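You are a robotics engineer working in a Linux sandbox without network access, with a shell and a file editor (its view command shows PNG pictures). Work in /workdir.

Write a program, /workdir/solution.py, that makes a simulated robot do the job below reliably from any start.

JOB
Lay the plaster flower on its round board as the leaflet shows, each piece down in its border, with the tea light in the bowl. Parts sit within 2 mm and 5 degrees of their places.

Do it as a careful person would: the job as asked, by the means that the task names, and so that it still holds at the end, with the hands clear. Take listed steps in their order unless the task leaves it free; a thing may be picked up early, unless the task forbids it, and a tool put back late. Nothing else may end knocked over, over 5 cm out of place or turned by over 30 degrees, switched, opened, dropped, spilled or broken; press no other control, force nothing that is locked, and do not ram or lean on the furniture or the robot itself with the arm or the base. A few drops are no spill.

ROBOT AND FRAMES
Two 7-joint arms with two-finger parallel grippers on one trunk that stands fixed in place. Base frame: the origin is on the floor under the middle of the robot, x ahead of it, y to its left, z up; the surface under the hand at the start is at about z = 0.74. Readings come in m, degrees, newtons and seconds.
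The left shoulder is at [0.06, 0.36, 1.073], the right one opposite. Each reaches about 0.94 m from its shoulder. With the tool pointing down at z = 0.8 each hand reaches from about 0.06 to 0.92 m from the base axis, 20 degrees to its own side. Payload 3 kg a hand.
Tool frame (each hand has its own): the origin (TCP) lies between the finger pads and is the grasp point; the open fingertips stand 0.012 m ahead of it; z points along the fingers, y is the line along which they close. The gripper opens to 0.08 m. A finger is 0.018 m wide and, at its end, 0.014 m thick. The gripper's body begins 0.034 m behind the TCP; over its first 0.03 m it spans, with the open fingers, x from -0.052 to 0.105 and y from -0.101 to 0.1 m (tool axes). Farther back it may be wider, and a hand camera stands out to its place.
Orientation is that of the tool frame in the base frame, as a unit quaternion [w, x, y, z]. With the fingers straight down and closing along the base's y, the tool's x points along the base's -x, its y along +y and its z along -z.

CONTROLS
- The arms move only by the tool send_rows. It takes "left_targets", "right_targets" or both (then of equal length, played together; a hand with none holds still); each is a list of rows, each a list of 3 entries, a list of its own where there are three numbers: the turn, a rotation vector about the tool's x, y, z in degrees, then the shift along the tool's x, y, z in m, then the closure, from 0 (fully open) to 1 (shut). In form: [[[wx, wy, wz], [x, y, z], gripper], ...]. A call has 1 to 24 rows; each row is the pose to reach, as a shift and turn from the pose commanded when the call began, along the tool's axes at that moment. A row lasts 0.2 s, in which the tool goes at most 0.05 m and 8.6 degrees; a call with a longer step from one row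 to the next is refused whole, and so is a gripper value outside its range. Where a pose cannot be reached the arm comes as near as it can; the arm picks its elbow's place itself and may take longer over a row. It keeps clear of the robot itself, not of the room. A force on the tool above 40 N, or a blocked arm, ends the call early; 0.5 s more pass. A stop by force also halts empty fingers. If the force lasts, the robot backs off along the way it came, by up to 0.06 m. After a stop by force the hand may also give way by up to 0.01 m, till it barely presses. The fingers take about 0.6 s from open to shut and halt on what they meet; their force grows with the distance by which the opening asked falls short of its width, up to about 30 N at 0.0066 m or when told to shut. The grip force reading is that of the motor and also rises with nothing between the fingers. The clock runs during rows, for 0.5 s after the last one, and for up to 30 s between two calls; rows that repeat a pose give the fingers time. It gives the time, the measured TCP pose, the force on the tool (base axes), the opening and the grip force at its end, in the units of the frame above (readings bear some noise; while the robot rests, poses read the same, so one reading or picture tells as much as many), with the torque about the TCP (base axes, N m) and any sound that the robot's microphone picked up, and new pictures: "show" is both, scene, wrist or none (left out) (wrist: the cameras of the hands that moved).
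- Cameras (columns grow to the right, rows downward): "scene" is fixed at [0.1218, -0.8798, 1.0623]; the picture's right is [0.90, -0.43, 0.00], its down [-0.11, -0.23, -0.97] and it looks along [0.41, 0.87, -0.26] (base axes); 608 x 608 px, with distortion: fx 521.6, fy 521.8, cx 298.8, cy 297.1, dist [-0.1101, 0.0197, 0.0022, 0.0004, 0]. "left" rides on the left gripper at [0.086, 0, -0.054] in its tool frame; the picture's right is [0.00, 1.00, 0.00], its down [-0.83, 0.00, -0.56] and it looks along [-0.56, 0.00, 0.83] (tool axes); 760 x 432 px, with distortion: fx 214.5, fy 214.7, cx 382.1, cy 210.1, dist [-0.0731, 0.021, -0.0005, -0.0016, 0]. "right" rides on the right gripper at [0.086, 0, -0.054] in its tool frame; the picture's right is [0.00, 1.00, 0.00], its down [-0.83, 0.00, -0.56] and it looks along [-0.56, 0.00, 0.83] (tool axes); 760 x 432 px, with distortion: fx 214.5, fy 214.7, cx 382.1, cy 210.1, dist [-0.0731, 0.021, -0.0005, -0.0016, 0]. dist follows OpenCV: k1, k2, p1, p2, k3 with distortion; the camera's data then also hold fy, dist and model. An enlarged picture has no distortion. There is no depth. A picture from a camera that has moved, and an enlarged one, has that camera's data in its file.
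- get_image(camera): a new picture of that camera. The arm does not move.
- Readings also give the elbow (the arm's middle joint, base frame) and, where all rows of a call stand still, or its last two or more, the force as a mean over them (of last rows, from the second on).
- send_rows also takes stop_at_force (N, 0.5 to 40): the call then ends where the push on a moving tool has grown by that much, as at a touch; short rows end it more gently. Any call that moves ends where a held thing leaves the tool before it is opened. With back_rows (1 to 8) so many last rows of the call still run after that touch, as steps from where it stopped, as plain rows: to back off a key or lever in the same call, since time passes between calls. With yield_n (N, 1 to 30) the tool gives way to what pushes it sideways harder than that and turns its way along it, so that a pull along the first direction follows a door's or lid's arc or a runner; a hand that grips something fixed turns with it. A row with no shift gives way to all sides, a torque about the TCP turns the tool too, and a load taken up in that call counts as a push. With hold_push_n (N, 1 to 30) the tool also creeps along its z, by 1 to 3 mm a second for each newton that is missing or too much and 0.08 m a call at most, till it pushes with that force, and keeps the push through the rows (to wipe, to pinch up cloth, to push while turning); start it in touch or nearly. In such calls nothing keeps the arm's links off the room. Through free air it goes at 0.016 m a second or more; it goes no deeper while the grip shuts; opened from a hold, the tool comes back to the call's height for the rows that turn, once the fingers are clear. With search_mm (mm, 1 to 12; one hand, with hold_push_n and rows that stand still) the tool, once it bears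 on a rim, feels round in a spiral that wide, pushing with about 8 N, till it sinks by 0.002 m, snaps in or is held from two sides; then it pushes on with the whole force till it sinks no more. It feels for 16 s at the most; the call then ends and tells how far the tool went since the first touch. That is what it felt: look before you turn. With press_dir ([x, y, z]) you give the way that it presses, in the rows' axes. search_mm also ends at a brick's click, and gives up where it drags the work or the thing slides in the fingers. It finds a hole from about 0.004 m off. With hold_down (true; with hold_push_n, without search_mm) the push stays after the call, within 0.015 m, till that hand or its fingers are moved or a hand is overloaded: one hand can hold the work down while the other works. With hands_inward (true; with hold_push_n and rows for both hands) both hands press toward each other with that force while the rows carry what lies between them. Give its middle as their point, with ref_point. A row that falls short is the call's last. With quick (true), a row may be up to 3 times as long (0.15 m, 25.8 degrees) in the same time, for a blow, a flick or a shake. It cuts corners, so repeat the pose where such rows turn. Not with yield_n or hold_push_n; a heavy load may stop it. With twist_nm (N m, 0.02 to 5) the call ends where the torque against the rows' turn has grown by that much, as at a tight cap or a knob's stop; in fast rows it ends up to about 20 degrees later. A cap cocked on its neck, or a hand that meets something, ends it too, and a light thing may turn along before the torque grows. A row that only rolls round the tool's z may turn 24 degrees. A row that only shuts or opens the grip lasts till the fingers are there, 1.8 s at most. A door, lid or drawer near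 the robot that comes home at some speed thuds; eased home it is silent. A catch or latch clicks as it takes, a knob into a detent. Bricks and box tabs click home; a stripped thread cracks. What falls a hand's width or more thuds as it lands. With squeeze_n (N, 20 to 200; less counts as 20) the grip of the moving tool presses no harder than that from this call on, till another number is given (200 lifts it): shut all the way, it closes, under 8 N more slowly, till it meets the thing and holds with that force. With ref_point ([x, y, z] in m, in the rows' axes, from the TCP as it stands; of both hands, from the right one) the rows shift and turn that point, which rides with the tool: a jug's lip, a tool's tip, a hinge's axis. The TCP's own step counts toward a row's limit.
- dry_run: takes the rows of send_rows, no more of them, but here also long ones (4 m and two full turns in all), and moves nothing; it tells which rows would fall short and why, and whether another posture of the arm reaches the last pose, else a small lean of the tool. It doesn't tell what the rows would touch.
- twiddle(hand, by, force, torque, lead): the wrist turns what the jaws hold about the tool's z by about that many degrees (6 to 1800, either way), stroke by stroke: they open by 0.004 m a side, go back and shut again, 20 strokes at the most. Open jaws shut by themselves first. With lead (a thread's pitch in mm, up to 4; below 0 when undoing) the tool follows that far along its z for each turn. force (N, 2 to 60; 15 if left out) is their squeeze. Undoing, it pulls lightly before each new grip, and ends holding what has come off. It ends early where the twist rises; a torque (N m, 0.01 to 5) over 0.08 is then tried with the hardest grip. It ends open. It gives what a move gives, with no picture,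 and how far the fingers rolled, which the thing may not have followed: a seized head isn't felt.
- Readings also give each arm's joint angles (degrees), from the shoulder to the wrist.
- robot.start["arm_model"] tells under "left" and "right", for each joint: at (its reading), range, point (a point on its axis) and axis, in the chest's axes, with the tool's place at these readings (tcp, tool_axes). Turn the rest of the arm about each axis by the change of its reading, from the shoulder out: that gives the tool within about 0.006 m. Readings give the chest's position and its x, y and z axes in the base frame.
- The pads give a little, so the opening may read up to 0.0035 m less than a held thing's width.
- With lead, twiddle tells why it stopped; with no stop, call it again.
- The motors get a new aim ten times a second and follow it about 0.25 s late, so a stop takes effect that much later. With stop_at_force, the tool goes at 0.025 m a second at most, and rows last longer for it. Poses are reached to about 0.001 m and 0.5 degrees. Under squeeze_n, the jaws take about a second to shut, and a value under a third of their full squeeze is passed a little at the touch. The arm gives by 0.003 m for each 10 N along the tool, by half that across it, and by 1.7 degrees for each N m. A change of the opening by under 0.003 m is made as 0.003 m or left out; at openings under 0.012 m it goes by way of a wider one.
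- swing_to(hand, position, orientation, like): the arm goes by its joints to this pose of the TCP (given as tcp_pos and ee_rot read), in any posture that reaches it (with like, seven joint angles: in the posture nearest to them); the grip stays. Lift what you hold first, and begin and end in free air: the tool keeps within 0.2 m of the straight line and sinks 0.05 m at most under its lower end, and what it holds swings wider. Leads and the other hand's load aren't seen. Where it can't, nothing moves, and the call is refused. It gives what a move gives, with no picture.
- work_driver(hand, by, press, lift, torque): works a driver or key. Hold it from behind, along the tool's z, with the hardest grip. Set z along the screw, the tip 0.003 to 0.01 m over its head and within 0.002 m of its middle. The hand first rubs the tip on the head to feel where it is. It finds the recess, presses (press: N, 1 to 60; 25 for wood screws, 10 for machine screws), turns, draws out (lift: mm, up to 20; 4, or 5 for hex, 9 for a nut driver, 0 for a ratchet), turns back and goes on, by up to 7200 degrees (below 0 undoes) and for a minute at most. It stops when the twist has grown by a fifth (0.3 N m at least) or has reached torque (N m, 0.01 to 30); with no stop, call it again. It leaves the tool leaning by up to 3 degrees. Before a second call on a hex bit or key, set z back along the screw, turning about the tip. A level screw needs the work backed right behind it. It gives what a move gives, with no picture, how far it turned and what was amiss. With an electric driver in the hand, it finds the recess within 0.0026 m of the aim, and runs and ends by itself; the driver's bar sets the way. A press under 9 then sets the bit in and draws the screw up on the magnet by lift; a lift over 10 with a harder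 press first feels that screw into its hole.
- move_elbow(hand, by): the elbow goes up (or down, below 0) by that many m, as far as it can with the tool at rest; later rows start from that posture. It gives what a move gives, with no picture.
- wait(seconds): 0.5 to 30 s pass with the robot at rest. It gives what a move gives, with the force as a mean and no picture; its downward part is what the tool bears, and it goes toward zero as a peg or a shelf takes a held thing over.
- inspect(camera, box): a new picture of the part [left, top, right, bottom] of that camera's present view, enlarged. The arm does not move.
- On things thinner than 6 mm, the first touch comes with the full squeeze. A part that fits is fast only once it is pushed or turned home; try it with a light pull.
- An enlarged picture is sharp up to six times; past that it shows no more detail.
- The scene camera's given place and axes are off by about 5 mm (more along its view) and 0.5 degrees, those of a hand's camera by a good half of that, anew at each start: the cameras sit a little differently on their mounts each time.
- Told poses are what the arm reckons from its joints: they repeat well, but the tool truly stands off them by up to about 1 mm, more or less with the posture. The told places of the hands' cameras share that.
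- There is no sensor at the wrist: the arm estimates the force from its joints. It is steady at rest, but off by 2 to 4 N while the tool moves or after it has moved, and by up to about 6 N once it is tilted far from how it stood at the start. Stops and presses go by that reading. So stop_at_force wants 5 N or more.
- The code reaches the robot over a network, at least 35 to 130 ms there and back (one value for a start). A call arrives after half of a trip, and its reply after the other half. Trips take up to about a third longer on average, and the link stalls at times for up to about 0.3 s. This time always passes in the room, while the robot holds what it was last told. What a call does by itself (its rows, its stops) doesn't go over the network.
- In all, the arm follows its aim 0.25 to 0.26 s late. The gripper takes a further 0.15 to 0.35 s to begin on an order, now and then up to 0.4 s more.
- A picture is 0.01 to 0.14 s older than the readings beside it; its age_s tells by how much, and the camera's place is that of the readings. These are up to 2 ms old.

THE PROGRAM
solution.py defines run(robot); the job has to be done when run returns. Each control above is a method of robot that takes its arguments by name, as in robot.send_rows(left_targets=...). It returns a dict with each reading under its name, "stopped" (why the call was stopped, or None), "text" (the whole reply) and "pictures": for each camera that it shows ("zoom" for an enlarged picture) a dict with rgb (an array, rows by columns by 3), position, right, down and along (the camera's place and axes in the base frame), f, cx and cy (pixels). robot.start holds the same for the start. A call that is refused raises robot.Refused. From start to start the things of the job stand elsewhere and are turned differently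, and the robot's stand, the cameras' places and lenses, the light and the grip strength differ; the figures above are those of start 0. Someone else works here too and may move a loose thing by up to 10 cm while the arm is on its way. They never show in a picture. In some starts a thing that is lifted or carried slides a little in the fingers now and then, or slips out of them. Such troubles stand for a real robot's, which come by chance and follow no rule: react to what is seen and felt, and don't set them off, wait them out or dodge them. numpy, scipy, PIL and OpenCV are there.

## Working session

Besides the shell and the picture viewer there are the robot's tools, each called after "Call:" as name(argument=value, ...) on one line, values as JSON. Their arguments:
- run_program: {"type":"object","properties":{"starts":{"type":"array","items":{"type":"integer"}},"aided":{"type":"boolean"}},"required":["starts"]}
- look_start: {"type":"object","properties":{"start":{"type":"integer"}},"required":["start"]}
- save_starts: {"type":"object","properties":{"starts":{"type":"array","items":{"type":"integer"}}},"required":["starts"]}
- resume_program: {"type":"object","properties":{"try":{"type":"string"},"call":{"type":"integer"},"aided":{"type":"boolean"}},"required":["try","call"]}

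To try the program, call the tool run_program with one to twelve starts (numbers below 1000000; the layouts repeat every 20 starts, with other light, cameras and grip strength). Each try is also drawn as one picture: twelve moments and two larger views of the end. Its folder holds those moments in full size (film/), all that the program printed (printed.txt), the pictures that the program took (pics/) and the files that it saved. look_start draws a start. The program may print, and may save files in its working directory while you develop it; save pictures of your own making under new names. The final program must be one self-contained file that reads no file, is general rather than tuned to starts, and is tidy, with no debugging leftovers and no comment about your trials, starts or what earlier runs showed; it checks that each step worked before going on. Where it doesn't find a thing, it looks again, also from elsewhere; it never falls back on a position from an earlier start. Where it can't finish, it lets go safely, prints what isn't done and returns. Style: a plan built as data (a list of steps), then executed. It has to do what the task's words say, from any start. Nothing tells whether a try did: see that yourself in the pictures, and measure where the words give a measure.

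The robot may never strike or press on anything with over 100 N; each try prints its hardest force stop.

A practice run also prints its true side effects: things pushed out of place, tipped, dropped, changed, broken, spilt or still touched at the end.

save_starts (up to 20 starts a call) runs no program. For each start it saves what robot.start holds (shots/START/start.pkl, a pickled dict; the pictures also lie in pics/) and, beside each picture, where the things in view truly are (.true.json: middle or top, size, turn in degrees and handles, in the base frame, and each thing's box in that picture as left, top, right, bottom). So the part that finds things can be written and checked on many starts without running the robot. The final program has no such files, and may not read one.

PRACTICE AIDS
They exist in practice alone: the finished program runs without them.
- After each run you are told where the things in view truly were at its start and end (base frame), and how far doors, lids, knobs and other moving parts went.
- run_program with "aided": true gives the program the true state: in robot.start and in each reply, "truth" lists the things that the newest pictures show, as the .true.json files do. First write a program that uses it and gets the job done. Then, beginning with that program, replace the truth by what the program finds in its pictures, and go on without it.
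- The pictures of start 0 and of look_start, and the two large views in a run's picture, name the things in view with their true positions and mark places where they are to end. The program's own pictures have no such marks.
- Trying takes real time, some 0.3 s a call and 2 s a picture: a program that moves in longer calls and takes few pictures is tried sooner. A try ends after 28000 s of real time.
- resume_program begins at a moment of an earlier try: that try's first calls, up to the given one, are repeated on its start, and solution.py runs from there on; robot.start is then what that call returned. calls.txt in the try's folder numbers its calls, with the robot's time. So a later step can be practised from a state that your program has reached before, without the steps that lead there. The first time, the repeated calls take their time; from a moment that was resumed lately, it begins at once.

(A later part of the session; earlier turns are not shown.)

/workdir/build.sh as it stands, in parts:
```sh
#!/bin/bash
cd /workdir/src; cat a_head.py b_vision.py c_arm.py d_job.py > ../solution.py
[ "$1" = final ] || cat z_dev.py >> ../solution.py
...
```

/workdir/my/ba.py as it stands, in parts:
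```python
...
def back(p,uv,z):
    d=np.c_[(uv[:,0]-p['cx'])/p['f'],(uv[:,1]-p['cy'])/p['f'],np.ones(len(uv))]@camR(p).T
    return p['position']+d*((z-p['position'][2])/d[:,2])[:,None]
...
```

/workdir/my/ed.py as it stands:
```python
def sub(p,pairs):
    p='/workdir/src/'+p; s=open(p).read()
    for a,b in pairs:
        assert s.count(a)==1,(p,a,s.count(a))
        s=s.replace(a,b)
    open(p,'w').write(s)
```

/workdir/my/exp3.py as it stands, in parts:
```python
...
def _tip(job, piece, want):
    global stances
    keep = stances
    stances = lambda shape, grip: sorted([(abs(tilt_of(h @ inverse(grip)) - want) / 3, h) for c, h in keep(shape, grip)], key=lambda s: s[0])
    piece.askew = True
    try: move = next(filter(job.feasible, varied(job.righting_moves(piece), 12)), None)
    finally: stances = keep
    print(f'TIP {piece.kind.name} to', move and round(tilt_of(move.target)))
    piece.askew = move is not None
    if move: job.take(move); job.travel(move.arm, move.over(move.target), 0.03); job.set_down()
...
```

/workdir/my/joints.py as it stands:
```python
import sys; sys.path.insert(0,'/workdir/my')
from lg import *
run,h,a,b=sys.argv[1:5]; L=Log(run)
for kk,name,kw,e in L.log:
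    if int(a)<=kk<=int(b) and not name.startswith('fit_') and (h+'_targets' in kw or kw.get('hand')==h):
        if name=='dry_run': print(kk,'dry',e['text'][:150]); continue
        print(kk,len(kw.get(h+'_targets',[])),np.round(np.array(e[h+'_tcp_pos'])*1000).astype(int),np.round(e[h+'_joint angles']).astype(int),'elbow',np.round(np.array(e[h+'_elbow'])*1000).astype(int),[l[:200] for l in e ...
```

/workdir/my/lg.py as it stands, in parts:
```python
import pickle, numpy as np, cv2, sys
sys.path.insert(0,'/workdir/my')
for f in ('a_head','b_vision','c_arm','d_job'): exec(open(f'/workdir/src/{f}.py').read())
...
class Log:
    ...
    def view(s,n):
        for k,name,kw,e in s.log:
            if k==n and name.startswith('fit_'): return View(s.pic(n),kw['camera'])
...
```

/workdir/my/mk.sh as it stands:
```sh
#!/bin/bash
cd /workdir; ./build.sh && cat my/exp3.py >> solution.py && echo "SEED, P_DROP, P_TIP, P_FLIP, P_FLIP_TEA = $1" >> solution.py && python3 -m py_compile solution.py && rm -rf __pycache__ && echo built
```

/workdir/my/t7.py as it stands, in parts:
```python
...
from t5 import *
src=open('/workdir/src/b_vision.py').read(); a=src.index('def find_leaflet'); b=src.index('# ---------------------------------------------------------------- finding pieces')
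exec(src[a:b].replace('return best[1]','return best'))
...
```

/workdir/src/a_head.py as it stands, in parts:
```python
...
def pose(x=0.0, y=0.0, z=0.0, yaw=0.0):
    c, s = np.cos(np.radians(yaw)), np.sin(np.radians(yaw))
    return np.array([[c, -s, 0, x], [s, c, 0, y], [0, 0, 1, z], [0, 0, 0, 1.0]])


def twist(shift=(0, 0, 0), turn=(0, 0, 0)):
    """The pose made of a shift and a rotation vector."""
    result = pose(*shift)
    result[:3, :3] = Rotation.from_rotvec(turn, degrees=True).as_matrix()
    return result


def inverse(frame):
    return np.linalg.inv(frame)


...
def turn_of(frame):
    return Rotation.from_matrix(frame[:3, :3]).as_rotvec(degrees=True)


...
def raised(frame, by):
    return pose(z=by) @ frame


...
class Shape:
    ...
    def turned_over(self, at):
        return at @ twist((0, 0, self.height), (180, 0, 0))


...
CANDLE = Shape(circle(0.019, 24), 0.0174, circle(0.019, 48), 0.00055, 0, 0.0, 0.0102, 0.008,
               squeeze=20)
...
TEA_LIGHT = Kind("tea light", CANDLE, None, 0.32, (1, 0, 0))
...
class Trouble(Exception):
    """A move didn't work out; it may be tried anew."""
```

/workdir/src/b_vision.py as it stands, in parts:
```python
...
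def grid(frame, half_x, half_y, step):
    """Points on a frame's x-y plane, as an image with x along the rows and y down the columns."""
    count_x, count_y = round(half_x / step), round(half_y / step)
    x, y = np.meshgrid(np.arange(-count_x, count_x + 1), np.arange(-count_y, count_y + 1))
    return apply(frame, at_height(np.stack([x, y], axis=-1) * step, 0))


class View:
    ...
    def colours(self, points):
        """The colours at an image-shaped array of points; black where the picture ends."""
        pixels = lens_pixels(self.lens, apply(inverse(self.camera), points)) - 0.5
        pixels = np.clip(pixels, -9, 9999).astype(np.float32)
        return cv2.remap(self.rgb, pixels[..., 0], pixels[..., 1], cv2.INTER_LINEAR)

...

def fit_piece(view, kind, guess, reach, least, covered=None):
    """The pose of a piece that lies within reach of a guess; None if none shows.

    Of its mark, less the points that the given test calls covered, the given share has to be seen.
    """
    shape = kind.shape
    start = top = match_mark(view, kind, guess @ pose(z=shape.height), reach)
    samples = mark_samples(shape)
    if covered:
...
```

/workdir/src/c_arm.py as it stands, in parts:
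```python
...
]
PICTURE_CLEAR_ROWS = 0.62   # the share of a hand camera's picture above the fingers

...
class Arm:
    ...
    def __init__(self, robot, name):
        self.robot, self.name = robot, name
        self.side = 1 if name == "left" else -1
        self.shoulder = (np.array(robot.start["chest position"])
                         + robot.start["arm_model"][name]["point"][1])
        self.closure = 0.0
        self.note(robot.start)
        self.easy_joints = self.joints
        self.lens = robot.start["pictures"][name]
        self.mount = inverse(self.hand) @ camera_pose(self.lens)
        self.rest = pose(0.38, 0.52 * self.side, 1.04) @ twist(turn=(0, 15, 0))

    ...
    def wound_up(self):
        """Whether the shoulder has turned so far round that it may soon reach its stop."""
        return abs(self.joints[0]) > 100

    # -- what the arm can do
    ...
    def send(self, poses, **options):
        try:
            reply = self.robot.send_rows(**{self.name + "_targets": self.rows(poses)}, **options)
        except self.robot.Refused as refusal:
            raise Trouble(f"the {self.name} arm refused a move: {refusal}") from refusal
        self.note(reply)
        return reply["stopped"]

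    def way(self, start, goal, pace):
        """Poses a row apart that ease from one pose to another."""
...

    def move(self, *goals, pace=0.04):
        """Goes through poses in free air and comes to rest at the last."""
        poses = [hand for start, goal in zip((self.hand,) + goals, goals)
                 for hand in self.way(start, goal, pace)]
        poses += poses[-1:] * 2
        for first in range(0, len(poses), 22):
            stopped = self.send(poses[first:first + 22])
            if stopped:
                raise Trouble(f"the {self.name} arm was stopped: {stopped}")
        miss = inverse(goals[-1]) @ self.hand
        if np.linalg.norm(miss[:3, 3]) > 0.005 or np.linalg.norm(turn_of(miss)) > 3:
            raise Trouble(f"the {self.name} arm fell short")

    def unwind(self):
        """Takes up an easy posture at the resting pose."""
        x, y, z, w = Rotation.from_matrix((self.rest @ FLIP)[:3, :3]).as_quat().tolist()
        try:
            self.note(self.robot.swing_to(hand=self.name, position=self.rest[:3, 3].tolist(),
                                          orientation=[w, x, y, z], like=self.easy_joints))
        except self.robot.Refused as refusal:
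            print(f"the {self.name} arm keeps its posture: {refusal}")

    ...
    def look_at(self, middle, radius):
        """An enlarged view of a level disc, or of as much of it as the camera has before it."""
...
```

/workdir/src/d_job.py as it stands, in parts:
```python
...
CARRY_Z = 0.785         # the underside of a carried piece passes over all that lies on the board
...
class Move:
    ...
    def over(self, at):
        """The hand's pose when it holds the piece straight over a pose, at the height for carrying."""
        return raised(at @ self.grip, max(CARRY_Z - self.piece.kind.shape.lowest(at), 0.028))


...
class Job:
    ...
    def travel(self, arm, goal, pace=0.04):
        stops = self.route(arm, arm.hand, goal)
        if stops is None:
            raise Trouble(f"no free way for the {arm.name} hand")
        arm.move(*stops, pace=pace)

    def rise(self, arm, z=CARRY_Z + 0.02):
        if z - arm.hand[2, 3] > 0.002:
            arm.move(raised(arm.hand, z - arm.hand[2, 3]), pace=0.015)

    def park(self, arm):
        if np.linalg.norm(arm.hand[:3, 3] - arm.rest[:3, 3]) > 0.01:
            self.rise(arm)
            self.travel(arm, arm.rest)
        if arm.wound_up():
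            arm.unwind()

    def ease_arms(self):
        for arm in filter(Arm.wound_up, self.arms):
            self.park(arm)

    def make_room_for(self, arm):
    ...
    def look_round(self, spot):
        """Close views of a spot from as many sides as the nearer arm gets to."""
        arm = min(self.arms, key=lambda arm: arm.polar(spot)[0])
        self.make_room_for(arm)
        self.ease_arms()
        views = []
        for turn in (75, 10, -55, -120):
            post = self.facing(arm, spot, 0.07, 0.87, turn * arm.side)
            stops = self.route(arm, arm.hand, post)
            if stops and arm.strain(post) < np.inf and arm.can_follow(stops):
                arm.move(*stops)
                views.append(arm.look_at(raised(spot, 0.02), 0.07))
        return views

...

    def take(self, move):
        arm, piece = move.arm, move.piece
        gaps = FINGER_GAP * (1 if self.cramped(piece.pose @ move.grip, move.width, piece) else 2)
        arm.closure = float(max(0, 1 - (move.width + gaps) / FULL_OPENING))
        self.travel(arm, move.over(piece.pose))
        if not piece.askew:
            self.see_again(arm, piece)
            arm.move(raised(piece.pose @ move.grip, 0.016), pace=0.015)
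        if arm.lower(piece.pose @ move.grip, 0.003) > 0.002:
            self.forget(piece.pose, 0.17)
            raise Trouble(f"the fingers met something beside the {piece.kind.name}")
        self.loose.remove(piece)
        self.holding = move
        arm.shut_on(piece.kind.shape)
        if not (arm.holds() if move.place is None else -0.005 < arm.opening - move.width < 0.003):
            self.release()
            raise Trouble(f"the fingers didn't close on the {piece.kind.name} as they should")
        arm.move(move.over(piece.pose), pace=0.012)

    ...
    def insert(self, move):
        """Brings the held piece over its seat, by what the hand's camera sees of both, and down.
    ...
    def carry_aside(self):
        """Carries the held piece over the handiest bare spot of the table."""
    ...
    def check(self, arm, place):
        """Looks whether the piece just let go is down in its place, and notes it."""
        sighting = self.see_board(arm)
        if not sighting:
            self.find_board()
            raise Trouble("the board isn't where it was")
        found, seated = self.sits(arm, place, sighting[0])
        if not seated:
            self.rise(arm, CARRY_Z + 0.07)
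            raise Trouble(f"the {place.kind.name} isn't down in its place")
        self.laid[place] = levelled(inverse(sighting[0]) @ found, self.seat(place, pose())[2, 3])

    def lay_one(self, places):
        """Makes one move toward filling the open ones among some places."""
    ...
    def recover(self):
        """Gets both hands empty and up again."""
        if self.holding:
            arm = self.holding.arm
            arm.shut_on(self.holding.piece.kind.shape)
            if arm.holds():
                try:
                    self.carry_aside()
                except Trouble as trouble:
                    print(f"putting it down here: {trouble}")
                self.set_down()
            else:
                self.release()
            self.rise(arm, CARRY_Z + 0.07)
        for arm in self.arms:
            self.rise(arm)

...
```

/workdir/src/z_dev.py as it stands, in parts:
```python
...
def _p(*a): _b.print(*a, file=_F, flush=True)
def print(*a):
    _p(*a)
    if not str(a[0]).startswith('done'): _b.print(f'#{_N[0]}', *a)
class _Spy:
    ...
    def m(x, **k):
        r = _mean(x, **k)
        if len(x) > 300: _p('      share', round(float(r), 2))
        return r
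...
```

```bash
cd /workdir && cat > /tmp/k.py <<'EOF'
import sys,os; sys.path.insert(0,'/workdir/my')
from lg import *
M=[]
for run in ('013_start42','013_start44','015_start22'):
    L=Log(run); prev=L.start
    def hand(e,h):
        w,x,y,z=e[h+'_ee_rot']; T=pose(*e[h+'_tcp_pos']); T[:3,:3]=Rotation.from_quat([x,y,z,w]).as_matrix(); return T
    for k,n,kw,e in L.log:
        if n in('send_rows','swing_to'):
            for h in ('left','right'):
                if len(kw.get(h+'_targets',[]))==22:
                    r=kw[h+'_targets'][-1]; g=hand(prev,h)@twist(r[1],r[0]); m=inverse(g)@hand(e,h)
                    M.append((np.linalg.norm(m[:3,3])*1000,np.linalg.norm(turn_of(m))))
            prev=e
M=np.array(M); print(len(M),M.max(0),np.median(M,axis=0))
EOF
python3 /tmp/k.py; cat > /tmp/e3.py <<'EOF'
import sys; sys.path.insert(0,'/workdir/my')
from ed import sub
sub('b_vision.py',[
('''def fit_piece(view, kind, guess, reach, least, covered=None):''','''def shows_wick(view, top):
    """Whether a close view has a wick in the middle of the tea light's upper face."""
    step = 0.0002
    grey = view.colours(grid(top, 0.008, 0.008, step)).mean(2)
    fine, coarse = (cv2.GaussianBlur(grey, (0, 0), blur / step) for blur in (0.0003, 0.0012))
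    middle = np.linalg.norm(grid(pose(), 0.008, 0.008, step), axis=-1) < 0.004
    return abs(fine - coarse)[middle].max() > 0.012


def fit_piece(view, kind, guess, reach, least, covered=None):'''),
])
sub('c_arm.py',[
('''        """Whether the shoulder has turned so far round that it may soon reach its stop."""
        return abs(self.joints[0]) > 100
''','''        """Whether the shoulder or the forearm has turned so far that it may soon reach a stop."""
        shoulder, _, upper_arm, _, forearm, _, _ = np.abs(self.joints)
        return max(shoulder, upper_arm) > 80 or forearm > 110
'''),
('''    def move(self, *goals, pace=0.04):
        """Goes through poses in free air and comes to rest at the last."""
        poses = [hand for start, goal in zip((self.hand,) + goals, goals)
                 for hand in self.way(start, goal, pace)]
        poses += poses[-1:] * 2
        for first in range(0, len(poses), 22):
            stopped = self.send(poses[first:first + 22])
            if stopped:
                raise Trouble(f"the {self.name} arm was stopped: {stopped}")
        miss = inverse(goals[-1]) @ self.hand
        if np.linalg.norm(miss[:3, 3]) > 0.005 or np.linalg.norm(turn_of(miss)) > 3:
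            raise Trouble(f"the {self.name} arm fell short")
''','''    def follow(self, poses):
        """Goes through poses a row apart and comes to rest; returns whether it got to the last."""
        poses = poses + poses[-1:] * 2
        for first in range(0, len(poses), 22):
            part = poses[first:first + 22]
            stopped = self.send(part)
            if stopped:
                raise Trouble(f"the {self.name} arm was stopped: {stopped}")
            miss = inverse(part[-1]) @ self.hand
            if np.linalg.norm(miss[:3, 3]) > 0.005 or np.linalg.norm(turn_of(miss)) > 3:
                return False
        return True

    def move(self, *goals, pace=0.04):
        """Goes through poses in free air; where it falls short, it goes back the way it came."""
        poses = [hand for start, goal in zip((self.hand,) + goals, goals)
                 for hand in self.way(start, goal, pace)]
        if not self.follow(poses):
            nearest = np.argmin([np.linalg.norm(hand - self.hand) for hand in poses])
            self.follow(self.way(self.hand, poses[nearest], pace) + poses[nearest::-1])
            raise Trouble(f"the {self.name} arm fell short")
'''),
])
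sub('d_job.py',[
('''        if np.linalg.norm(arm.hand[:3, 3] - arm.rest[:3, 3]) > 0.01:
            self.rise(arm)
            self.travel(arm, arm.rest)
        if arm.wound_up():
''','''        try:
            if np.linalg.norm(arm.hand[:3, 3] - arm.rest[:3, 3]) > 0.01:
                self.rise(arm)
                self.travel(arm, arm.rest)
        except Trouble:
            if not arm.wound_up():
                raise
            arm.follow(arm.way(arm.hand, raised(arm.hand, 0.08), 0.015))
        if arm.wound_up():
'''),
('''            arm.move(raised(piece.pose @ move.grip, 0.016), pace=0.015)
''','''            arm.move(raised(piece.pose @ move.grip, 0.016), pace=0.015)
            if piece.kind is TEA_LIGHT:
                self.see_wick(arm, piece)
'''),
('''    def take(self, move):
''','''    def see_wick(self, arm, piece):
        """Makes sure that the tea light under a hand stands the right way up."""
        top = piece.pose @ pose(z=CANDLE.height)
        if not shows_wick(arm.look_at(top, 0.02), top):
            piece.pose, piece.askew = CANDLE.turned_over(piece.pose), True
            raise Trouble("the tea light stands upside down")

    def take(self, move):
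'''),
('''        """Gets both hands empty and up again."""
''','''        """Gets both hands empty, up and into an easy posture again."""
'''),
('''                try:
                    self.carry_aside()
''','''                try:
                    self.ease_arms()
                    self.carry_aside()
'''),
('''            self.rise(arm, CARRY_Z + 0.07)
        for arm in self.arms:
            self.rise(arm)
''','''            self.rise(arm, CARRY_Z + 0.07)
        self.ease_arms()
        for arm in self.arms:
            self.rise(arm)
'''),
])
EOF
python3 /tmp/e3.py && cat >> src/z_dev.py <<'EOF'
_sw = shows_wick
def shows_wick(view, top):
    g = view.colours(grid(top, 0.008, 0.008, 0.0002)).mean(2); d = abs(cv2.GaussianBlur(g,(0,0),1.5)-cv2.GaussianBlur(g,(0,0),6))
    _p('      WICK', round(float(d[np.linalg.norm(grid(pose(),0.008,0.008,0.0002),axis=-1)<0.004].max()),4), 'level', round(float(np.median(g)),2)); return _sw(view, top)
EOF
sed -i 's/^    piece.askew = True$/    piece.askew = True; job.ease_arms()/' my/exp3.py && my/mk.sh "0, 0, 1, 0.2, 0.5"
```

```text
44 [4.24 0.61] [1.67 0.32]
built
```

```bash
cd /workdir && cat > /tmp/e4.py <<'EOF'
import sys; sys.path.insert(0,'/workdir/my')
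from ed import sub
sub('c_arm.py',[
('''        poses = poses + poses[-1:] * 2
        for first''','''        for first'''),
('''            stopped = self.send(part)
''','''            stopped = self.send(part + part[-1:] * 2)
'''),
])
EOF
python3 /tmp/e4.py && my/mk.sh "0, 0, 1, 0.2, 0.5"
```

```text
built
```

Call:
run_program(starts=[25,40])

```text
start 25: the program ran to its end; ended at 616 s after 311 calls; force stops 0; side effects: none; picture: runs/016_start25/film.png
truly, at the start (base frame, m): flower board middle [0.545, -0.065, 0.749], turned -89.0 degrees; pink plaster petal middle [0.456, 0.18, 0.749], turned 130.0 degrees; orange plaster petal middle [0.442, -0.505, 0.749], turned -159.0 degrees; pink plaster petal middle [0.533, 0.308, 0.749], turned 63.0 degrees; orange plaster petal middle [0.635, -0.298, 0.749], turned -29.0 degrees; pink plaster petal middle [0.592, 0.408, 0.749], turned 55.0 degrees; orange plaster petal middle [0.539, -0.33, 0.749], turned 53.0 degrees; green plaster leaf middle [0.709, -0.424, 0.749], turned 137.0 degrees; yellow plaster leaf middle [0.361, 0.218, 0.749], turned 124.0 degrees; green plaster leaf middle [0.522, -0.409, 0.749], turned 56.0 degrees; yellow plaster leaf middle [0.351, -0.021, 0.749], turned -67.0 degrees; green plaster leaf middle [0.618, -0.472, 0.749], turned -110.0 degrees; yellow plaster leaf middle [0.541, 0.161, 0.749], turned -58.0 degrees; lamp bowl middle [0.636, 0.237, 0.751], turned 59.0 degrees; tea light middle [0.381, -0.359, 0.749], turned -160.0 degrees; leaflet middle [0.858, -0.114, 0.873], turned -94.0 degrees
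truly, at the end (base frame, m): flower board middle [0.545, -0.065, 0.749], turned -89.0 degrees; pink plaster petal middle [0.483, -0.029, 0.761], turned 151.0 degrees; orange plaster petal middle [0.442, -0.505, 0.749], turned -159.0 degrees; pink plaster petal middle [0.606, -0.029, 0.761], turned 31.0 degrees; orange plaster petal middle [0.635, -0.298, 0.749], turned -29.0 degrees; pink plaster petal middle [0.505, 0.36, 0.749], turned -27.0 degrees; orange plaster petal middle [0.539, -0.33, 0.749], turned 53.0 degrees; green plaster leaf middle [0.709, -0.424, 0.749], turned 137.0 degrees; yellow plaster leaf middle [0.361, 0.218, 0.749], turned 124.0 degrees; green plaster leaf middle [0.522, -0.409, 0.749], turned 56.0 degrees; yellow plaster leaf middle [0.351, -0.021, 0.749], turned -67.0 degrees; green plaster leaf middle [0.618, -0.472, 0.749], turned -110.0 degrees; yellow plaster leaf middle [0.541, 0.161, 0.749], turned -58.0 degrees; lamp bowl middle [0.545, -0.064, 0.763], turned -3.0 degrees; tea light middle [0.381, -0.359, 0.749], turned -160.0 degrees
#52 TIP lamp bowl to 73
#86 TIP pink petal to 73
#109 one pink petal lies askew
#172 trouble: the left arm fell short
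#193 trouble: the left arm fell short
#215 trouble: the left arm fell short
#236 trouble: the left arm fell short
#258 trouble: the left arm fell short
#280 trouble: the left arm fell short
#302 trouble: the left arm fell short
#311 not done: lay the pink petals; lay the orange petals; lay the green leaves; lay the yellow leaves; put the tea light in the bowl

start 40: the program ran to its end; ended at 940 s after 501 calls; force stops 0; side effects: none; picture: runs/016_start40/film.png
truly, at the start (base frame, m): flower board middle [0.541, -0.016, 0.749], turned -93.0 degrees; pink plaster petal middle [0.469, 0.254, 0.749], turned -9.0 degrees; orange plaster petal middle [0.689, -0.3, 0.749], turned 77.0 degrees; pink plaster petal middle [0.582, 0.348, 0.749], turned 80.0 degrees; orange plaster petal middle [0.424, -0.293, 0.749], turned -168.0 degrees; pink plaster petal middle [0.671, 0.23, 0.749], turned 142.0 degrees; orange plaster petal middle [0.392, -0.387, 0.749], turned 83.0 degrees; green plaster leaf middle [0.349, -0.17, 0.749], turned 109.0 degrees; yellow plaster leaf middle [0.347, 0.206, 0.749], turned 80.0 degrees; green plaster leaf middle [0.484, -0.377, 0.749], turned -82.0 degrees; yellow plaster leaf middle [0.591, 0.219, 0.749], turned 29.0 degrees; green plaster leaf middle [0.66, -0.385, 0.749], turned 17.0 degrees; yellow plaster leaf middle [0.445, 0.348, 0.749], turned -166.0 degrees; lamp bowl middle [0.713, 0.443, 0.751], turned 150.0 degrees; tea light middle [0.58, -0.29, 0.749], turned 2.0 degrees; leaflet middle [0.845, 0.037, 0.873], turned -93.0 degrees
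truly, at the end (base frame, m): flower board middle [0.541, -0.016, 0.749], turned -93.0 degrees; pink plaster petal middle [0.538, -0.088, 0.761], turned -93.0 degrees; orange plaster petal middle [0.544, 0.054, 0.761], turned 87.0 degrees; pink plaster petal middle [0.604, 0.017, 0.761], turned 27.0 degrees; orange plaster petal middle [0.479, -0.049, 0.761], turned -153.0 degrees; pink plaster petal middle [0.481, 0.022, 0.761], turned 147.0 degrees; orange plaster petal middle [0.601, -0.055, 0.761], turned -32.0 degrees; green plaster leaf middle [0.349, -0.17, 0.749], turned 109.0 degrees; yellow plaster leaf middle [0.347, 0.206, 0.749], turned 80.0 degrees; green plaster leaf middle [0.456, -0.229, 0.749], turned 127.0 degrees; yellow plaster leaf middle [0.591, 0.219, 0.749], turned 29.0 degrees; green plaster leaf middle [0.427, -0.381, 0.749], turned 23.0 degrees; yellow plaster leaf middle [0.445, 0.348, 0.749], turned -166.0 degrees; lamp bowl middle [0.541, -0.017, 0.763], turned 119.0 degrees; tea light middle [0.58, -0.29, 0.749], turned 2.0 degrees
#57 TIP lamp bowl to 73
#88 TIP pink petal to 73
#90 trouble: the fingers met something beside the pink petal
#162 TIP orange petal to 73
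#225 trouble: the right arm was stopped: stopped in row 8 (right hand): the held thing left the tool; the commanded pose is now the measured one
#269 TIP green leaf to 73
#292 one green leaf lies askew
#294 TIP green leaf to 163
#318 one green leaf lies askew
#344 one green leaf lies askew
#367 trouble: the right arm fell short
#387 trouble: the right arm fell short
#409 trouble: the right arm fell short
#429 trouble: the right arm fell short
#450 trouble: the right arm fell short
#471 trouble: the right arm fell short
#492 trouble: the right arm fell short
#501 not done: lay the green leaves; lay the yellow leaves; put the tea light in the bowl
```

```bash
cd /workdir; grep -E "choose|unwind" runs/016_start25/dev.txt | tail -4 | cut -c1-330; python3 my/joints.py 016_start25 left 163 195 | cut -c1-270; echo;  grep -E "choose|unwind" runs/016_start40/dev.txt | tail -3 | cut -c1-330; python3 my/joints.py 016_start40 right 358 389 | cut -c1-270
```

```text
   #228 t=432.2 choose: left pink petal cost 0.45 direct from [509.66 357.17 740.  ] yaw -26.76 tilt 0.00 to [ 545.52 -140.49  752.  ] yaw -89.48 tilt 0.00 w 38.0 hand [511.45 356.27 760.  ] yaw -26.76 tilt 0.00 -> [ 545.54 -142.49  772.  ] yaw -89.48 tilt 0.00
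   #250 t=479.4 choose: left pink petal cost 0.45 direct from [508.61 357.24 740.  ] yaw -26.70 tilt 0.00 to [ 545.52 -140.49  752.  ] yaw -89.48 tilt 0.00 w 38.0 hand [510.39 356.34 760.  ] yaw -26.70 tilt 0.00 -> [ 545.54 -142.49  772.  ] yaw -89.48 tilt 0.00
   #272 t=527.2 choose: left pink petal cost 0.41 direct from [509.42 355.98 740.  ] yaw -30.22 tilt 0.00 to [ 545.52 -140.49  752.  ] yaw -89.48 tilt 0.00 w 38.0 hand [511.14 354.98 760.  ] yaw -30.22 tilt 0.00 -> [ 545.54 -142.49  772.  ] yaw -89.48 tilt 0.00
   #294 t=574.8 choose: left pink petal cost 0.35 direct from [510.28 358.92 740.  ] yaw -35.09 tilt 0.00 to [ 545.52 -140.49  752.  ] yaw -89.48 tilt 0.00 w 38.0 hand [511.92 357.77 760.  ] yaw -35.09 tilt 0.00 -> [ 545.54 -142.49  772.  ] yaw -89.48 tilt 0.00
163 dry every row is in reach
164 13 [596 414 804] [ 131  -35 -139  126  -42   34   78] elbow [ 251  500 1297] []
166 6 [596 414 776] [ 133  -39 -142  125  -46   32   80] elbow [ 265  508 1279] []
167 7 [597 414 760] [ 132  -42 -142  123  -51   32   83] elbow [ 271  520 1264] []
168 3 [597 414 760] [ 132  -42 -142  123  -51   32   84] elbow [ 271  519 1265] []
169 8 [596 414 805] [ 127  -37 -136  126  -46   36   80] elbow [ 248  514 1291] []
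170 24 [589 -64 805] [164 -99 -90  91 -99  90   5] elbow [ 383  368 1025] ['left hand out of reach, approached as far as the arm can: row 21 (row 21: joint 1, 2 at its end (1 is at the shoulder); short by 0.03 m and 7.0 degrees)']
171 24 [613 370 805] [ 108  -78 -103  119  -86   73   87] elbow [ 231  634 1118] []
172 4 [599 408 806] [ 102  -78 -103  122  -86   73   95] elbow [ 204  649 1122] []
173 3 [599 408 806] [ 102  -78 -103  122  -86   73   95] elbow [ 204  649 1122] []
174 13 [ 381  519 1041] [ 62 -76 -64 139 -54 109  28] elbow [ -12  659 1184] []
175 15 [510 355 805] [  94  -81 -101  139  -92   76   25] elbow [ 163  668 1108] []
176 13 [510 355 760] [  96  -82 -107  137  -97   72   26] elbow [ 173  666 1092] []
177 3 [510 355 760] [  96  -82 -107  137  -97   72   26] elbow [ 173  666 1092] []
178 8 [510 355 810] [  94  -80 -100  139  -92   76   25] elbow [ 162  668 1110] []
179 8 [511 355 855] [ 92 -79 -94 140 -86  79  24] elbow [ 155  668 1128] []
180 12 [ 380  519 1040] [ 61 -74 -64 139 -53 107  26] elbow [ -19  652 1196] []
181 10 [480 355 980] [ 84 -69 -75 143 -65  82  47] elbow [ 108  655 1205] []
184 10 [ 381  521 1040] [ 61 -73 -64 139 -54 107  26] elbow [ -19  651 1198] []
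185 dry every row is in reach
186 13 [510 354 806] [  94  -81 -101  139  -92   76   26] elbow [ 163  668 1108] []
188 7 [511 356 776] [  96  -81 -105  137  -95   74   26] elbow [ 171  666 1099] []
189 7 [509 355 760] [  96  -83 -107  137  -98   73   26] elbow [ 171  667 1088] []
190 3 [509 355 760] [  96  -83 -107  137  -98   73   26] elbow [ 171  667 1088] []
191 8 [510 355 805] [  94  -80 -101  139  -92   75   26] elbow [ 164  667 1112] []
192 24 [566 -75 805] [164 -98 -91  94 -98  89  -5] elbow [ 383  368 1027] ['left hand out of reach, approached as far as the arm can: row 19 (row 19: joint 1, 2 at its end (1 is at the shoulder); short by 0.013 m and 1.0 degrees)']
193 24 [566 -74 806] [164 -98 -91  94 -98  89  -5] elbow [ 383  370 1028] ['left hand out of reach, approached as far as the arm can: row 2 (row 2: joint 1, 2 at its end (1 is at the shoulder); short by 0.006 m and 1.0 degrees)']
194 3 [566 -74 806] [164 -98 -91  94 -98  89  -5] elbow [ 383  370 1028] []
195 24 [ 399  507 1031] [ 66 -75 -66 138 -56 107  26] elbow [   7  661 1189] []

   #442 t=811.4 choose: right green leaf cost 0.11 direct from [ 428.22 -380.87  740.  ] yaw 22.81 tilt 0.00 to [599.69  76.44 752.  ] yaw 57.65 tilt 0.00 w 29.0 hand [ 428.22 -380.87  760.  ] yaw 22.81 tilt 0.00 -> [599.69  76.44 772.  ] yaw 57.65 tilt 0.00
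   #463 t=855.0 choose: right green leaf cost 0.11 direct from [ 427.94 -380.39  740.  ] yaw 23.26 tilt 0.00 to [599.69  76.44 752.  ] yaw 57.65 tilt 0.00 w 29.0 hand [ 427.94 -380.39  760.  ] yaw 23.26 tilt 0.00 -> [599.69  76.44 772.  ] yaw 57.65 tilt 0.00
   #484 t=898.8 choose: right green leaf cost 0.07 direct from [ 427.67 -382.03  740.  ] yaw 16.11 tilt 0.00 to [599.69  76.44 752.  ] yaw 57.65 tilt 0.00 w 29.0 hand [ 427.67 -382.03  760.  ] yaw 16.11 tilt 0.00 -> [599.69  76.44 772.  ] yaw 57.65 tilt 0.00
359 dry every row is in reach
360 13 [ 662 -385  805] [ 136  -44 -138  112  -44   41    8] elbow [ 288 -500 1260] []
362 6 [ 661 -385  776] [ 137  -48 -139  111  -49   41   11] elbow [ 298 -509 1240] []
363 7 [ 661 -385  760] [ 135  -51 -138  110  -53   41   13] elbow [ 302 -520 1224] []
364 3 [ 661 -385  760] [ 135  -51 -138  110  -53   41   13] elbow [ 302 -520 1224] []
365 8 [ 661 -385  805] [ 132  -47 -133  112  -50   44   11] elbow [ 284 -520 1249] []
366 21 [610  53 803] [164 -99 -90  88 -99  90  16] elbow [ 383 -368 1026] ['right hand out of reach, approached as far as the arm can: row 18 (row 18: joint 1, 2 at its end (1 is at the shoulder); short by 0.017 m and 1.0 degrees)']
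367 23 [ 664 -377  803] [ 114  -81 -103  108  -85   75   22] elbow [ 261 -616 1103] []
368 3 [ 664 -377  803] [ 114  -81 -103  108  -85   75   22] elbow [ 261 -616 1103] []
369 15 [ 381 -520 1041] [ 60 -72 -64 139 -52 106  25] elbow [ -21 -647 1207] []
370 14 [ 427 -381  805] [  78  -78 -101  153  -94   74   28] elbow [  75 -682 1123] []
371 13 [ 428 -381  764] [  81  -79 -108  151 -101   71   29] elbow [  88 -684 1108] []
372 3 [ 428 -381  764] [  81  -79 -108  151 -101   71   29] elbow [  87 -684 1107] []
373 8 [ 427 -381  814] [  78  -77 -100  154  -93   74   27] elbow [  73 -682 1128] []
374 7 [ 427 -381  855] [ 75 -77 -92 154 -86  77  26] elbow [  62 -679 1141] []
375 10 [ 380 -519 1041] [ 60 -72 -64 140 -52 105  25] elbow [ -22 -646 1207] []
376 8 [ 398 -379  980] [ 65 -73 -67 157 -62  83  47] elbow [   7 -658 1196] []
379 dry every row is in reach
380 9 [ 428 -382  805] [  80  -71 -102  153  -92   68   31] elbow [  86 -674 1158] []
382 6 [ 428 -382  776] [  82  -72 -107  152  -96   66   33] elbow [  96 -676 1147] []
383 7 [ 428 -380  760] [  84  -73 -110  150 -100   66   34] elbow [ 102 -678 1136] []
384 3 [ 427 -381  759] [  84  -73 -110  151 -100   66   33] elbow [ 102 -678 1137] []
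385 8 [ 428 -381  806] [  80  -71 -102  153  -91   68   32] elbow [  86 -673 1161] []
386 24 [602  58 804] [164 -98 -90  89 -99  90  16] elbow [ 383 -367 1026] ['right hand out of reach, approached as far as the arm can: row 21 (row 21: joint 1, 2 at its end (1 is at the shoulder); short by 0.01 m and 1.0 degrees)']
387 24 [602  58 804] [164 -98 -90  89 -98  90  16] elbow [ 383 -367 1026] ['right hand out of reach, approached as far as the arm can: row 2 (row 2: joint 1, 2 at its end (1 is at the shoulder); short by 0.004 m and 0.0 degrees)']
388 3 [602  58 804] [164 -98 -90  89 -98  90  16] elbow [ 383 -367 1026] []
389 24 [ 399 -511 1026] [ 66 -77 -67 138 -57 107  27] elbow [   5 -664 1178] []
```

```bash
cd /workdir && cat > /tmp/e5.py <<'EOF'
import sys; sys.path.insert(0,'/workdir/my')
from ed import sub
sub('c_arm.py',[
('''        shoulder, _, upper_arm, _, forearm, _, _ = np.abs(self.joints)
        return max(shoulder, upper_arm) > 80 or forearm > 110
''','''        swing, lift, upper_arm, _, forearm, _, _ = self.joints
        return max(abs(swing), abs(upper_arm)) > 80 or lift < -50 or abs(forearm) > 110
'''),
('''        self.easy_joints = self.joints
''',''),
('''PICTURE_CLEAR_ROWS =''','''RESTING_JOINTS = [-27, -23, 0, 145, 0, 72, -25]
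PICTURE_CLEAR_ROWS ='''),
('like=self.easy_joints','like=RESTING_JOINTS'),
('''            self.follow(self.way(self.hand, poses[nearest], pace) + poses[nearest::-1])
''','''            back = poses[max(nearest - 2, 0)::-1]
            self.follow(self.way(self.hand, back[0], pace) + back)
'''),
])
sub('d_job.py',[
('''    def park(self, arm):
        try:
''','''    def park(self, arm):
        """Brings an arm to rest, and into an easy posture if it has wound itself up."""
        was_wound_up = arm.wound_up()
        try:
'''),
('''        if arm.wound_up():
            arm.unwind()
''','''        if was_wound_up or arm.wound_up():
            arm.unwind()
'''),
('''                    self.ease_arms()
                    self.carry_aside()
''','''                    self.carry_aside()
'''),
('''        self.travel(arm, move.over(piece.pose))
        if not piece.askew:
''','''        self.travel(arm, move.over(piece.pose))
        if arm.wound_up():
            self.park(arm)
            self.travel(arm, move.over(piece.pose))
        if not piece.askew:
'''),
])
EOF
python3 /tmp/e5.py && my/mk.sh "0, 0, 1, 0.2, 0.5"
```

```text
built
```

Call:
run_program(starts=[25,40])

```text
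start 25: the program ran to its end; ended at 1075 s after 599 calls; force stops 0; side effects: none; picture: runs/017_start25/film.png
truly, at the start (base frame, m): flower board middle [0.545, -0.065, 0.749], turned -89.0 degrees; pink plaster petal middle [0.456, 0.18, 0.749], turned 130.0 degrees; orange plaster petal middle [0.442, -0.505, 0.749], turned -159.0 degrees; pink plaster petal middle [0.533, 0.308, 0.749], turned 63.0 degrees; orange plaster petal middle [0.635, -0.298, 0.749], turned -29.0 degrees; pink plaster petal middle [0.592, 0.408, 0.749], turned 55.0 degrees; orange plaster petal middle [0.539, -0.33, 0.749], turned 53.0 degrees; green plaster leaf middle [0.709, -0.424, 0.749], turned 137.0 degrees; yellow plaster leaf middle [0.361, 0.218, 0.749], turned 124.0 degrees; green plaster leaf middle [0.522, -0.409, 0.749], turned 56.0 degrees; yellow plaster leaf middle [0.351, -0.021, 0.749], turned -67.0 degrees; green plaster leaf middle [0.618, -0.472, 0.749], turned -110.0 degrees; yellow plaster leaf middle [0.541, 0.161, 0.749], turned -58.0 degrees; lamp bowl middle [0.636, 0.237, 0.751], turned 59.0 degrees; tea light middle [0.381, -0.359, 0.749], turned -160.0 degrees; leaflet middle [0.858, -0.114, 0.873], turned -94.0 degrees
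truly, at the end (base frame, m): flower board middle [0.545, -0.065, 0.749], turned -89.0 degrees; pink plaster petal middle [0.483, -0.03, 0.761], turned 151.0 degrees; orange plaster petal middle [0.483, -0.101, 0.761], turned -149.0 degrees; pink plaster petal middle [0.606, -0.028, 0.761], turned 30.0 degrees; orange plaster petal middle [0.606, -0.099, 0.761], turned -29.0 degrees; pink plaster petal middle [0.546, -0.135, 0.761], turned -89.0 degrees; orange plaster petal middle [0.544, 0.007, 0.761], turned 90.0 degrees; green plaster leaf middle [0.434, -0.065, 0.761], turned -180.0 degrees; yellow plaster leaf middle [0.654, -0.063, 0.761], turned 0.0 degrees; green plaster leaf middle [0.601, -0.16, 0.761], turned 120.0 degrees; yellow plaster leaf middle [0.49, -0.161, 0.761], turned -120.0 degrees; green plaster leaf middle [0.598, 0.031, 0.761], turned -119.0 degrees; yellow plaster leaf middle [0.489, 0.03, 0.761], turned -60.0 degrees; lamp bowl middle [0.545, -0.065, 0.763], turned 49.0 degrees; tea light middle [0.545, -0.065, 0.775], turned -114.0 degrees
#53 TIP lamp bowl to 73
#85 TIP pink petal to 73
#108 one pink petal lies askew
#187 TIP orange petal to 73
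#259 TIP green leaf to 73
#284 one green leaf lies askew
#285 TIP green leaf to 151
#308 one green leaf lies askew
#335 one green leaf lies askew
#415 TIP yellow leaf to 73
#439 one yellow leaf lies askew
#519 TIP tea light to 73
#542 one tea light lies askew
#599 the flower is laid

start 40: the program ran to its end; ended at 1677 s after 864 calls; force stops 0; side effects: none; picture: runs/017_start40/film.png
truly, at the start (base frame, m): flower board middle [0.541, -0.016, 0.749], turned -93.0 degrees; pink plaster petal middle [0.469, 0.254, 0.749], turned -9.0 degrees; orange plaster petal middle [0.689, -0.3, 0.749], turned 77.0 degrees; pink plaster petal middle [0.582, 0.348, 0.749], turned 80.0 degrees; orange plaster petal middle [0.424, -0.293, 0.749], turned -168.0 degrees; pink plaster petal middle [0.671, 0.23, 0.749], turned 142.0 degrees; orange plaster petal middle [0.392, -0.387, 0.749], turned 83.0 degrees; green plaster leaf middle [0.349, -0.17, 0.749], turned 109.0 degrees; yellow plaster leaf middle [0.347, 0.206, 0.749], turned 80.0 degrees; green plaster leaf middle [0.484, -0.377, 0.749], turned -82.0 degrees; yellow plaster leaf middle [0.591, 0.219, 0.749], turned 29.0 degrees; green plaster leaf middle [0.66, -0.385, 0.749], turned 17.0 degrees; yellow plaster leaf middle [0.445, 0.348, 0.749], turned -166.0 degrees; lamp bowl middle [0.713, 0.443, 0.751], turned 150.0 degrees; tea light middle [0.58, -0.29, 0.749], turned 2.0 degrees; leaflet middle [0.845, 0.037, 0.873], turned -93.0 degrees
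truly, at the end (base frame, m): flower board middle [0.541, -0.016, 0.749], turned -93.0 degrees; pink plaster petal middle [0.537, -0.087, 0.761], turned -93.0 degrees; orange plaster petal middle [0.544, 0.054, 0.761], turned 88.0 degrees; pink plaster petal middle [0.604, 0.016, 0.761], turned 27.0 degrees; orange plaster petal middle [0.478, -0.049, 0.761], turned -153.0 degrees; pink plaster petal middle [0.481, 0.021, 0.761], turned 147.0 degrees; orange plaster petal middle [0.601, -0.055, 0.761], turned -33.0 degrees; green plaster leaf middle [0.432, -0.011, 0.761], turned 177.0 degrees; yellow plaster leaf middle [0.482, -0.109, 0.761], turned -123.0 degrees; green plaster leaf middle [0.592, -0.115, 0.761], turned 117.0 degrees; yellow plaster leaf middle [0.65, -0.021, 0.761], turned -3.0 degrees; green plaster leaf middle [0.6, 0.075, 0.761], turned 57.0 degrees; yellow plaster leaf middle [0.49, 0.082, 0.761], turned -63.0 degrees; lamp bowl middle [0.541, -0.017, 0.763], turned 87.0 degrees; tea light middle [0.541, -0.017, 0.775], turned 30.0 degrees
#55 TIP lamp bowl to 73
#59 trouble: the fingers didn't close on the lamp bowl as they should
#84 TIP pink petal to 73
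#159 TIP orange petal to 73
#234 TIP green leaf to 73
#260 one green leaf lies askew
#261 TIP green leaf to 152
#286 one green leaf lies askew
#312 one green leaf lies askew
#388 TIP yellow leaf to 73
#414 one yellow leaf lies askew
#438 one yellow leaf lies askew
#530 a viewpoint is left out: the left arm was stopped: stopped in row 10 (left hand): the held thing left the tool; the commanded pose is now the measured one
#546 trouble: the yellow leaf doesn't show between the fingers
#584 one yellow leaf lies askew
#659 TIP tea light to 73
#684 one tea light lies askew
#685 TIP tea light to 161
#786 trouble: the tea light stands upside down
#812 one tea light lies askew
#864 the flower is laid
```

```bash
cd /workdir && awk '/#51[0-9] /,/#547/' runs/017_start40/dev.txt | cut -c1-200 | head -30; grep -h -E "WICK|unwind" runs/017_start*/dev.txt | cut -c1-120; python3 my/joints.py 017_start40 left 512 548 | cut -c1-150
```

```text
   #510 t=931.5 see_board: [541.76 -17.08 751.67] yaw 117.13 tilt 0.07 n=13
   #511 t=931.5 look_for: yellow leaf [ 482.61 -109.11  784.62] yaw 57.51 tilt 0.15
   #511 t=931.5 see_held: grip [ 1.04  0.18 26.48] [0.17 1.93] yaw 167.05 off [ 0.26 -0.16 32.64] yaw 0.24 tilt 0.25
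   #514 t=934.0 see_board: None
   #524 t=961.4 see_board: [541.64 -16.64 752.  ] yaw 117.25 tilt 0.05 n=18
   #525 t=961.4 look_for: yellow leaf [ 481.99 -108.87  785.92] yaw 57.80 tilt 0.29
   #525 t=961.4 see_held: grip [ 1.05  0.19 26.48] [0.23 1.94] yaw 167.03 off [ 0.43  0.38 34.11] yaw 0.67 tilt 0.22
   #528 t=963.9 see_board: None
   #530 t=968.6 STOPPED stopped in row 10 (left hand): the held thing left the tool; the commanded pose is now the measured one
   #530 heard thud
a viewpoint is left out: the left arm was stopped: stopped in row 10 (left hand): the held thing left the tool; the commanded pose is now the measured one
   #536 t=975.0 see_board: None
   #545 t=1000.8 see_board: [541.56 -16.76 751.77] yaw 117.23 tilt 0.06 n=11
   #546 t=1000.8 look_for: yellow leaf None
trouble: the yellow leaf doesn't show between the fingers
   #547 t=1002.4 shut_on: -> 0.0 force 19.2
   #119 t=215.4 unwind: left [-27.6, -23.1, 3.9, 145.3, -5.1, 71.6, -21.9] [ 379.9  520.  1039.8] yaw 0.15 tilt 15.18
   #272 t=469.6 unwind: right [-28.1, -23.1, 4.1, 145.3, -4.7, 71.6, -22.7] [ 379.9 -520.2 1040.1] yaw 0.25 tilt 14.95
   #312 t=543.9 unwind: right [-26.9, -23.0, 3.1, 145.1, -5.0, 71.9, -22.0] [ 379.7 -519.6 1040.2] yaw 0.03 tilt 15.18
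   #337 t=596.4 unwind: right [-28.0, -23.4, 4.2, 145.6, -4.8, 71.3, -22.0] [ 379.4 -519.6 1040. ] yaw -0.27 tilt 14.82
   #341 t=605.6 unwind: right [-28.2, -23.3, 4.2, 145.5, -4.6, 71.4, -22.5] [ 379.4 -520.1 1039.6] yaw 0.02 tilt 14.82
   #354 t=638.0 unwind: right [-27.9, -23.1, 4.0, 145.3, -4.7, 71.4, -22.6] [ 380.5 -520.  1039.8] yaw 0.27 tilt 14.93
   #443 t=794.7 unwind: left [-27.4, -23.1, 3.4, 145.3, -4.9, 71.6, -22.4] [ 379.7  520.2 1040. ] yaw -0.15 tilt 15.06
   #453 t=827.6 unwind: left [-28.5, -23.2, 4.7, 145.3, -4.7, 71.4, -22.4] [ 380.1  520.1 1040.2] yaw -0.09 tilt 15.06
   #549 t=1002.5 unwind: right [-27.9, -23.2, 3.8, 145.3, -4.6, 71.6, -22.6] [ 379.4 -520.7 1040.7] yaw 0.16 tilt 14.94
   #559 t=1031.4 unwind: right [-28.6, -23.3, 4.6, 145.4, -4.4, 71.3, -22.6] [ 380.3 -520.1 1040.2] yaw 0.02 tilt 14.71
      WICK 0.1064 level 0.87
   #172 t=283.8 unwind: right [-28.1, -23.1, 4.4, 145.3, -4.9, 71.5, -22.0] [ 380.3 -519.5 1039.7] yaw -0.15 tilt 15.18
   #237 t=388.8 unwind: right [-28.5, -23.1, 4.6, 145.2, -4.3, 71.6, -22.5] [ 380.4 -519.8 1040.1] yaw -0.09 tilt 14.93
   #274 t=470.2 unwind: right [-28.0, -23.1, 4.0, 145.2, -4.7, 71.7, -22.6] [ 379.5 -520.5 1040.2] yaw 0.25 tilt 14.95
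   #297 t=522.5 unwind: right [-28.0, -23.0, 4.0, 145.3, -4.6, 71.6, -22.5] [ 379.8 -520.2 1039.5] yaw 0.15 tilt 15.06
   #391 t=682.9 unwind: left [-28.8, -23.2, 5.0, 145.4, -4.7, 71.4, -22.5] [ 380.   520.4 1040. ] yaw -0.07 tilt 15.06
   #704 t=1307.5 unwind: right [-28.0, -22.9, 4.1, 145.1, -4.7, 71.8, -22.6] [ 380.  -520.1 1040. ] yaw 0.27 tilt 15.18
      WICK 0.0048 level 0.72
   #827 t=1638.1 unwind: right [-27.8, -23.0, 4.0, 145.2, -5.0, 71.7, -22.1] [ 380.1 -520.1 1040. ] yaw -0.13 tilt 15.17
      WICK 0.1086 level 0.88
512 7 [ 483 -108  789] [  70   41  -22  107   22   35 -100] elbow [ 180  121 1260] []
515 6 [ 483 -108  805] [  70   39  -23  108   21   37 -100] elbow [ 177  127 1269] []
516 24 [ 402  505 1032] [ 40 -36 -54 142 -32  79   0] elbow [ -10  504 1358] []
517 4 [ 380  520 1040] [ 35 -39 -53 143 -32  82   4] elbow [ -34  507 1349] []
522 24 [556 124 878] [ 72  25 -46 125  19  40 -80] elbow [ 173  199 1334] []
523 12 [ 482 -108  812] [  71   39  -24  108   21   38 -100] elbow [ 175  129 1273] []
526 7 [ 483 -108  789] [  70   41  -22  107   22   36 -101] elbow [ 180  120 1260] []
529 6 [ 483 -108  804] [  72   40  -24  108   22   37 -101] elbow [ 174  124 1268] []
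530 24 [557 186 896] [ 74  22 -53 129  16  42 -74] elbow [ 169  222 1348] []
534 16 [ 479 -108  812] [  72   38  -24  109   22   37 -100] elbow [ 171  127 1274] []
537 24 [ 402  506 1028] [ 40 -36 -55 142 -32  78  -1] elbow [  -9  504 1358] []
538 4 [ 380  520 1040] [ 35 -39 -53 143 -32  82   4] elbow [ -34  507 1349] []
543 24 [556 123 881] [ 71  24 -44 126  18  40 -80] elbow [ 174  204 1336] []
544 12 [ 483 -108  812] [  71   39  -24  108   21   37 -100] elbow [ 174  128 1273] []
547 3 [ 483 -108  813] [  71   39  -24  108   21   37 -100] elbow [ 174  128 1273] []
548 3 [ 483 -108  813] [  71   39  -24  108   21   37 -100] elbow [ 174  128 1273] []
```

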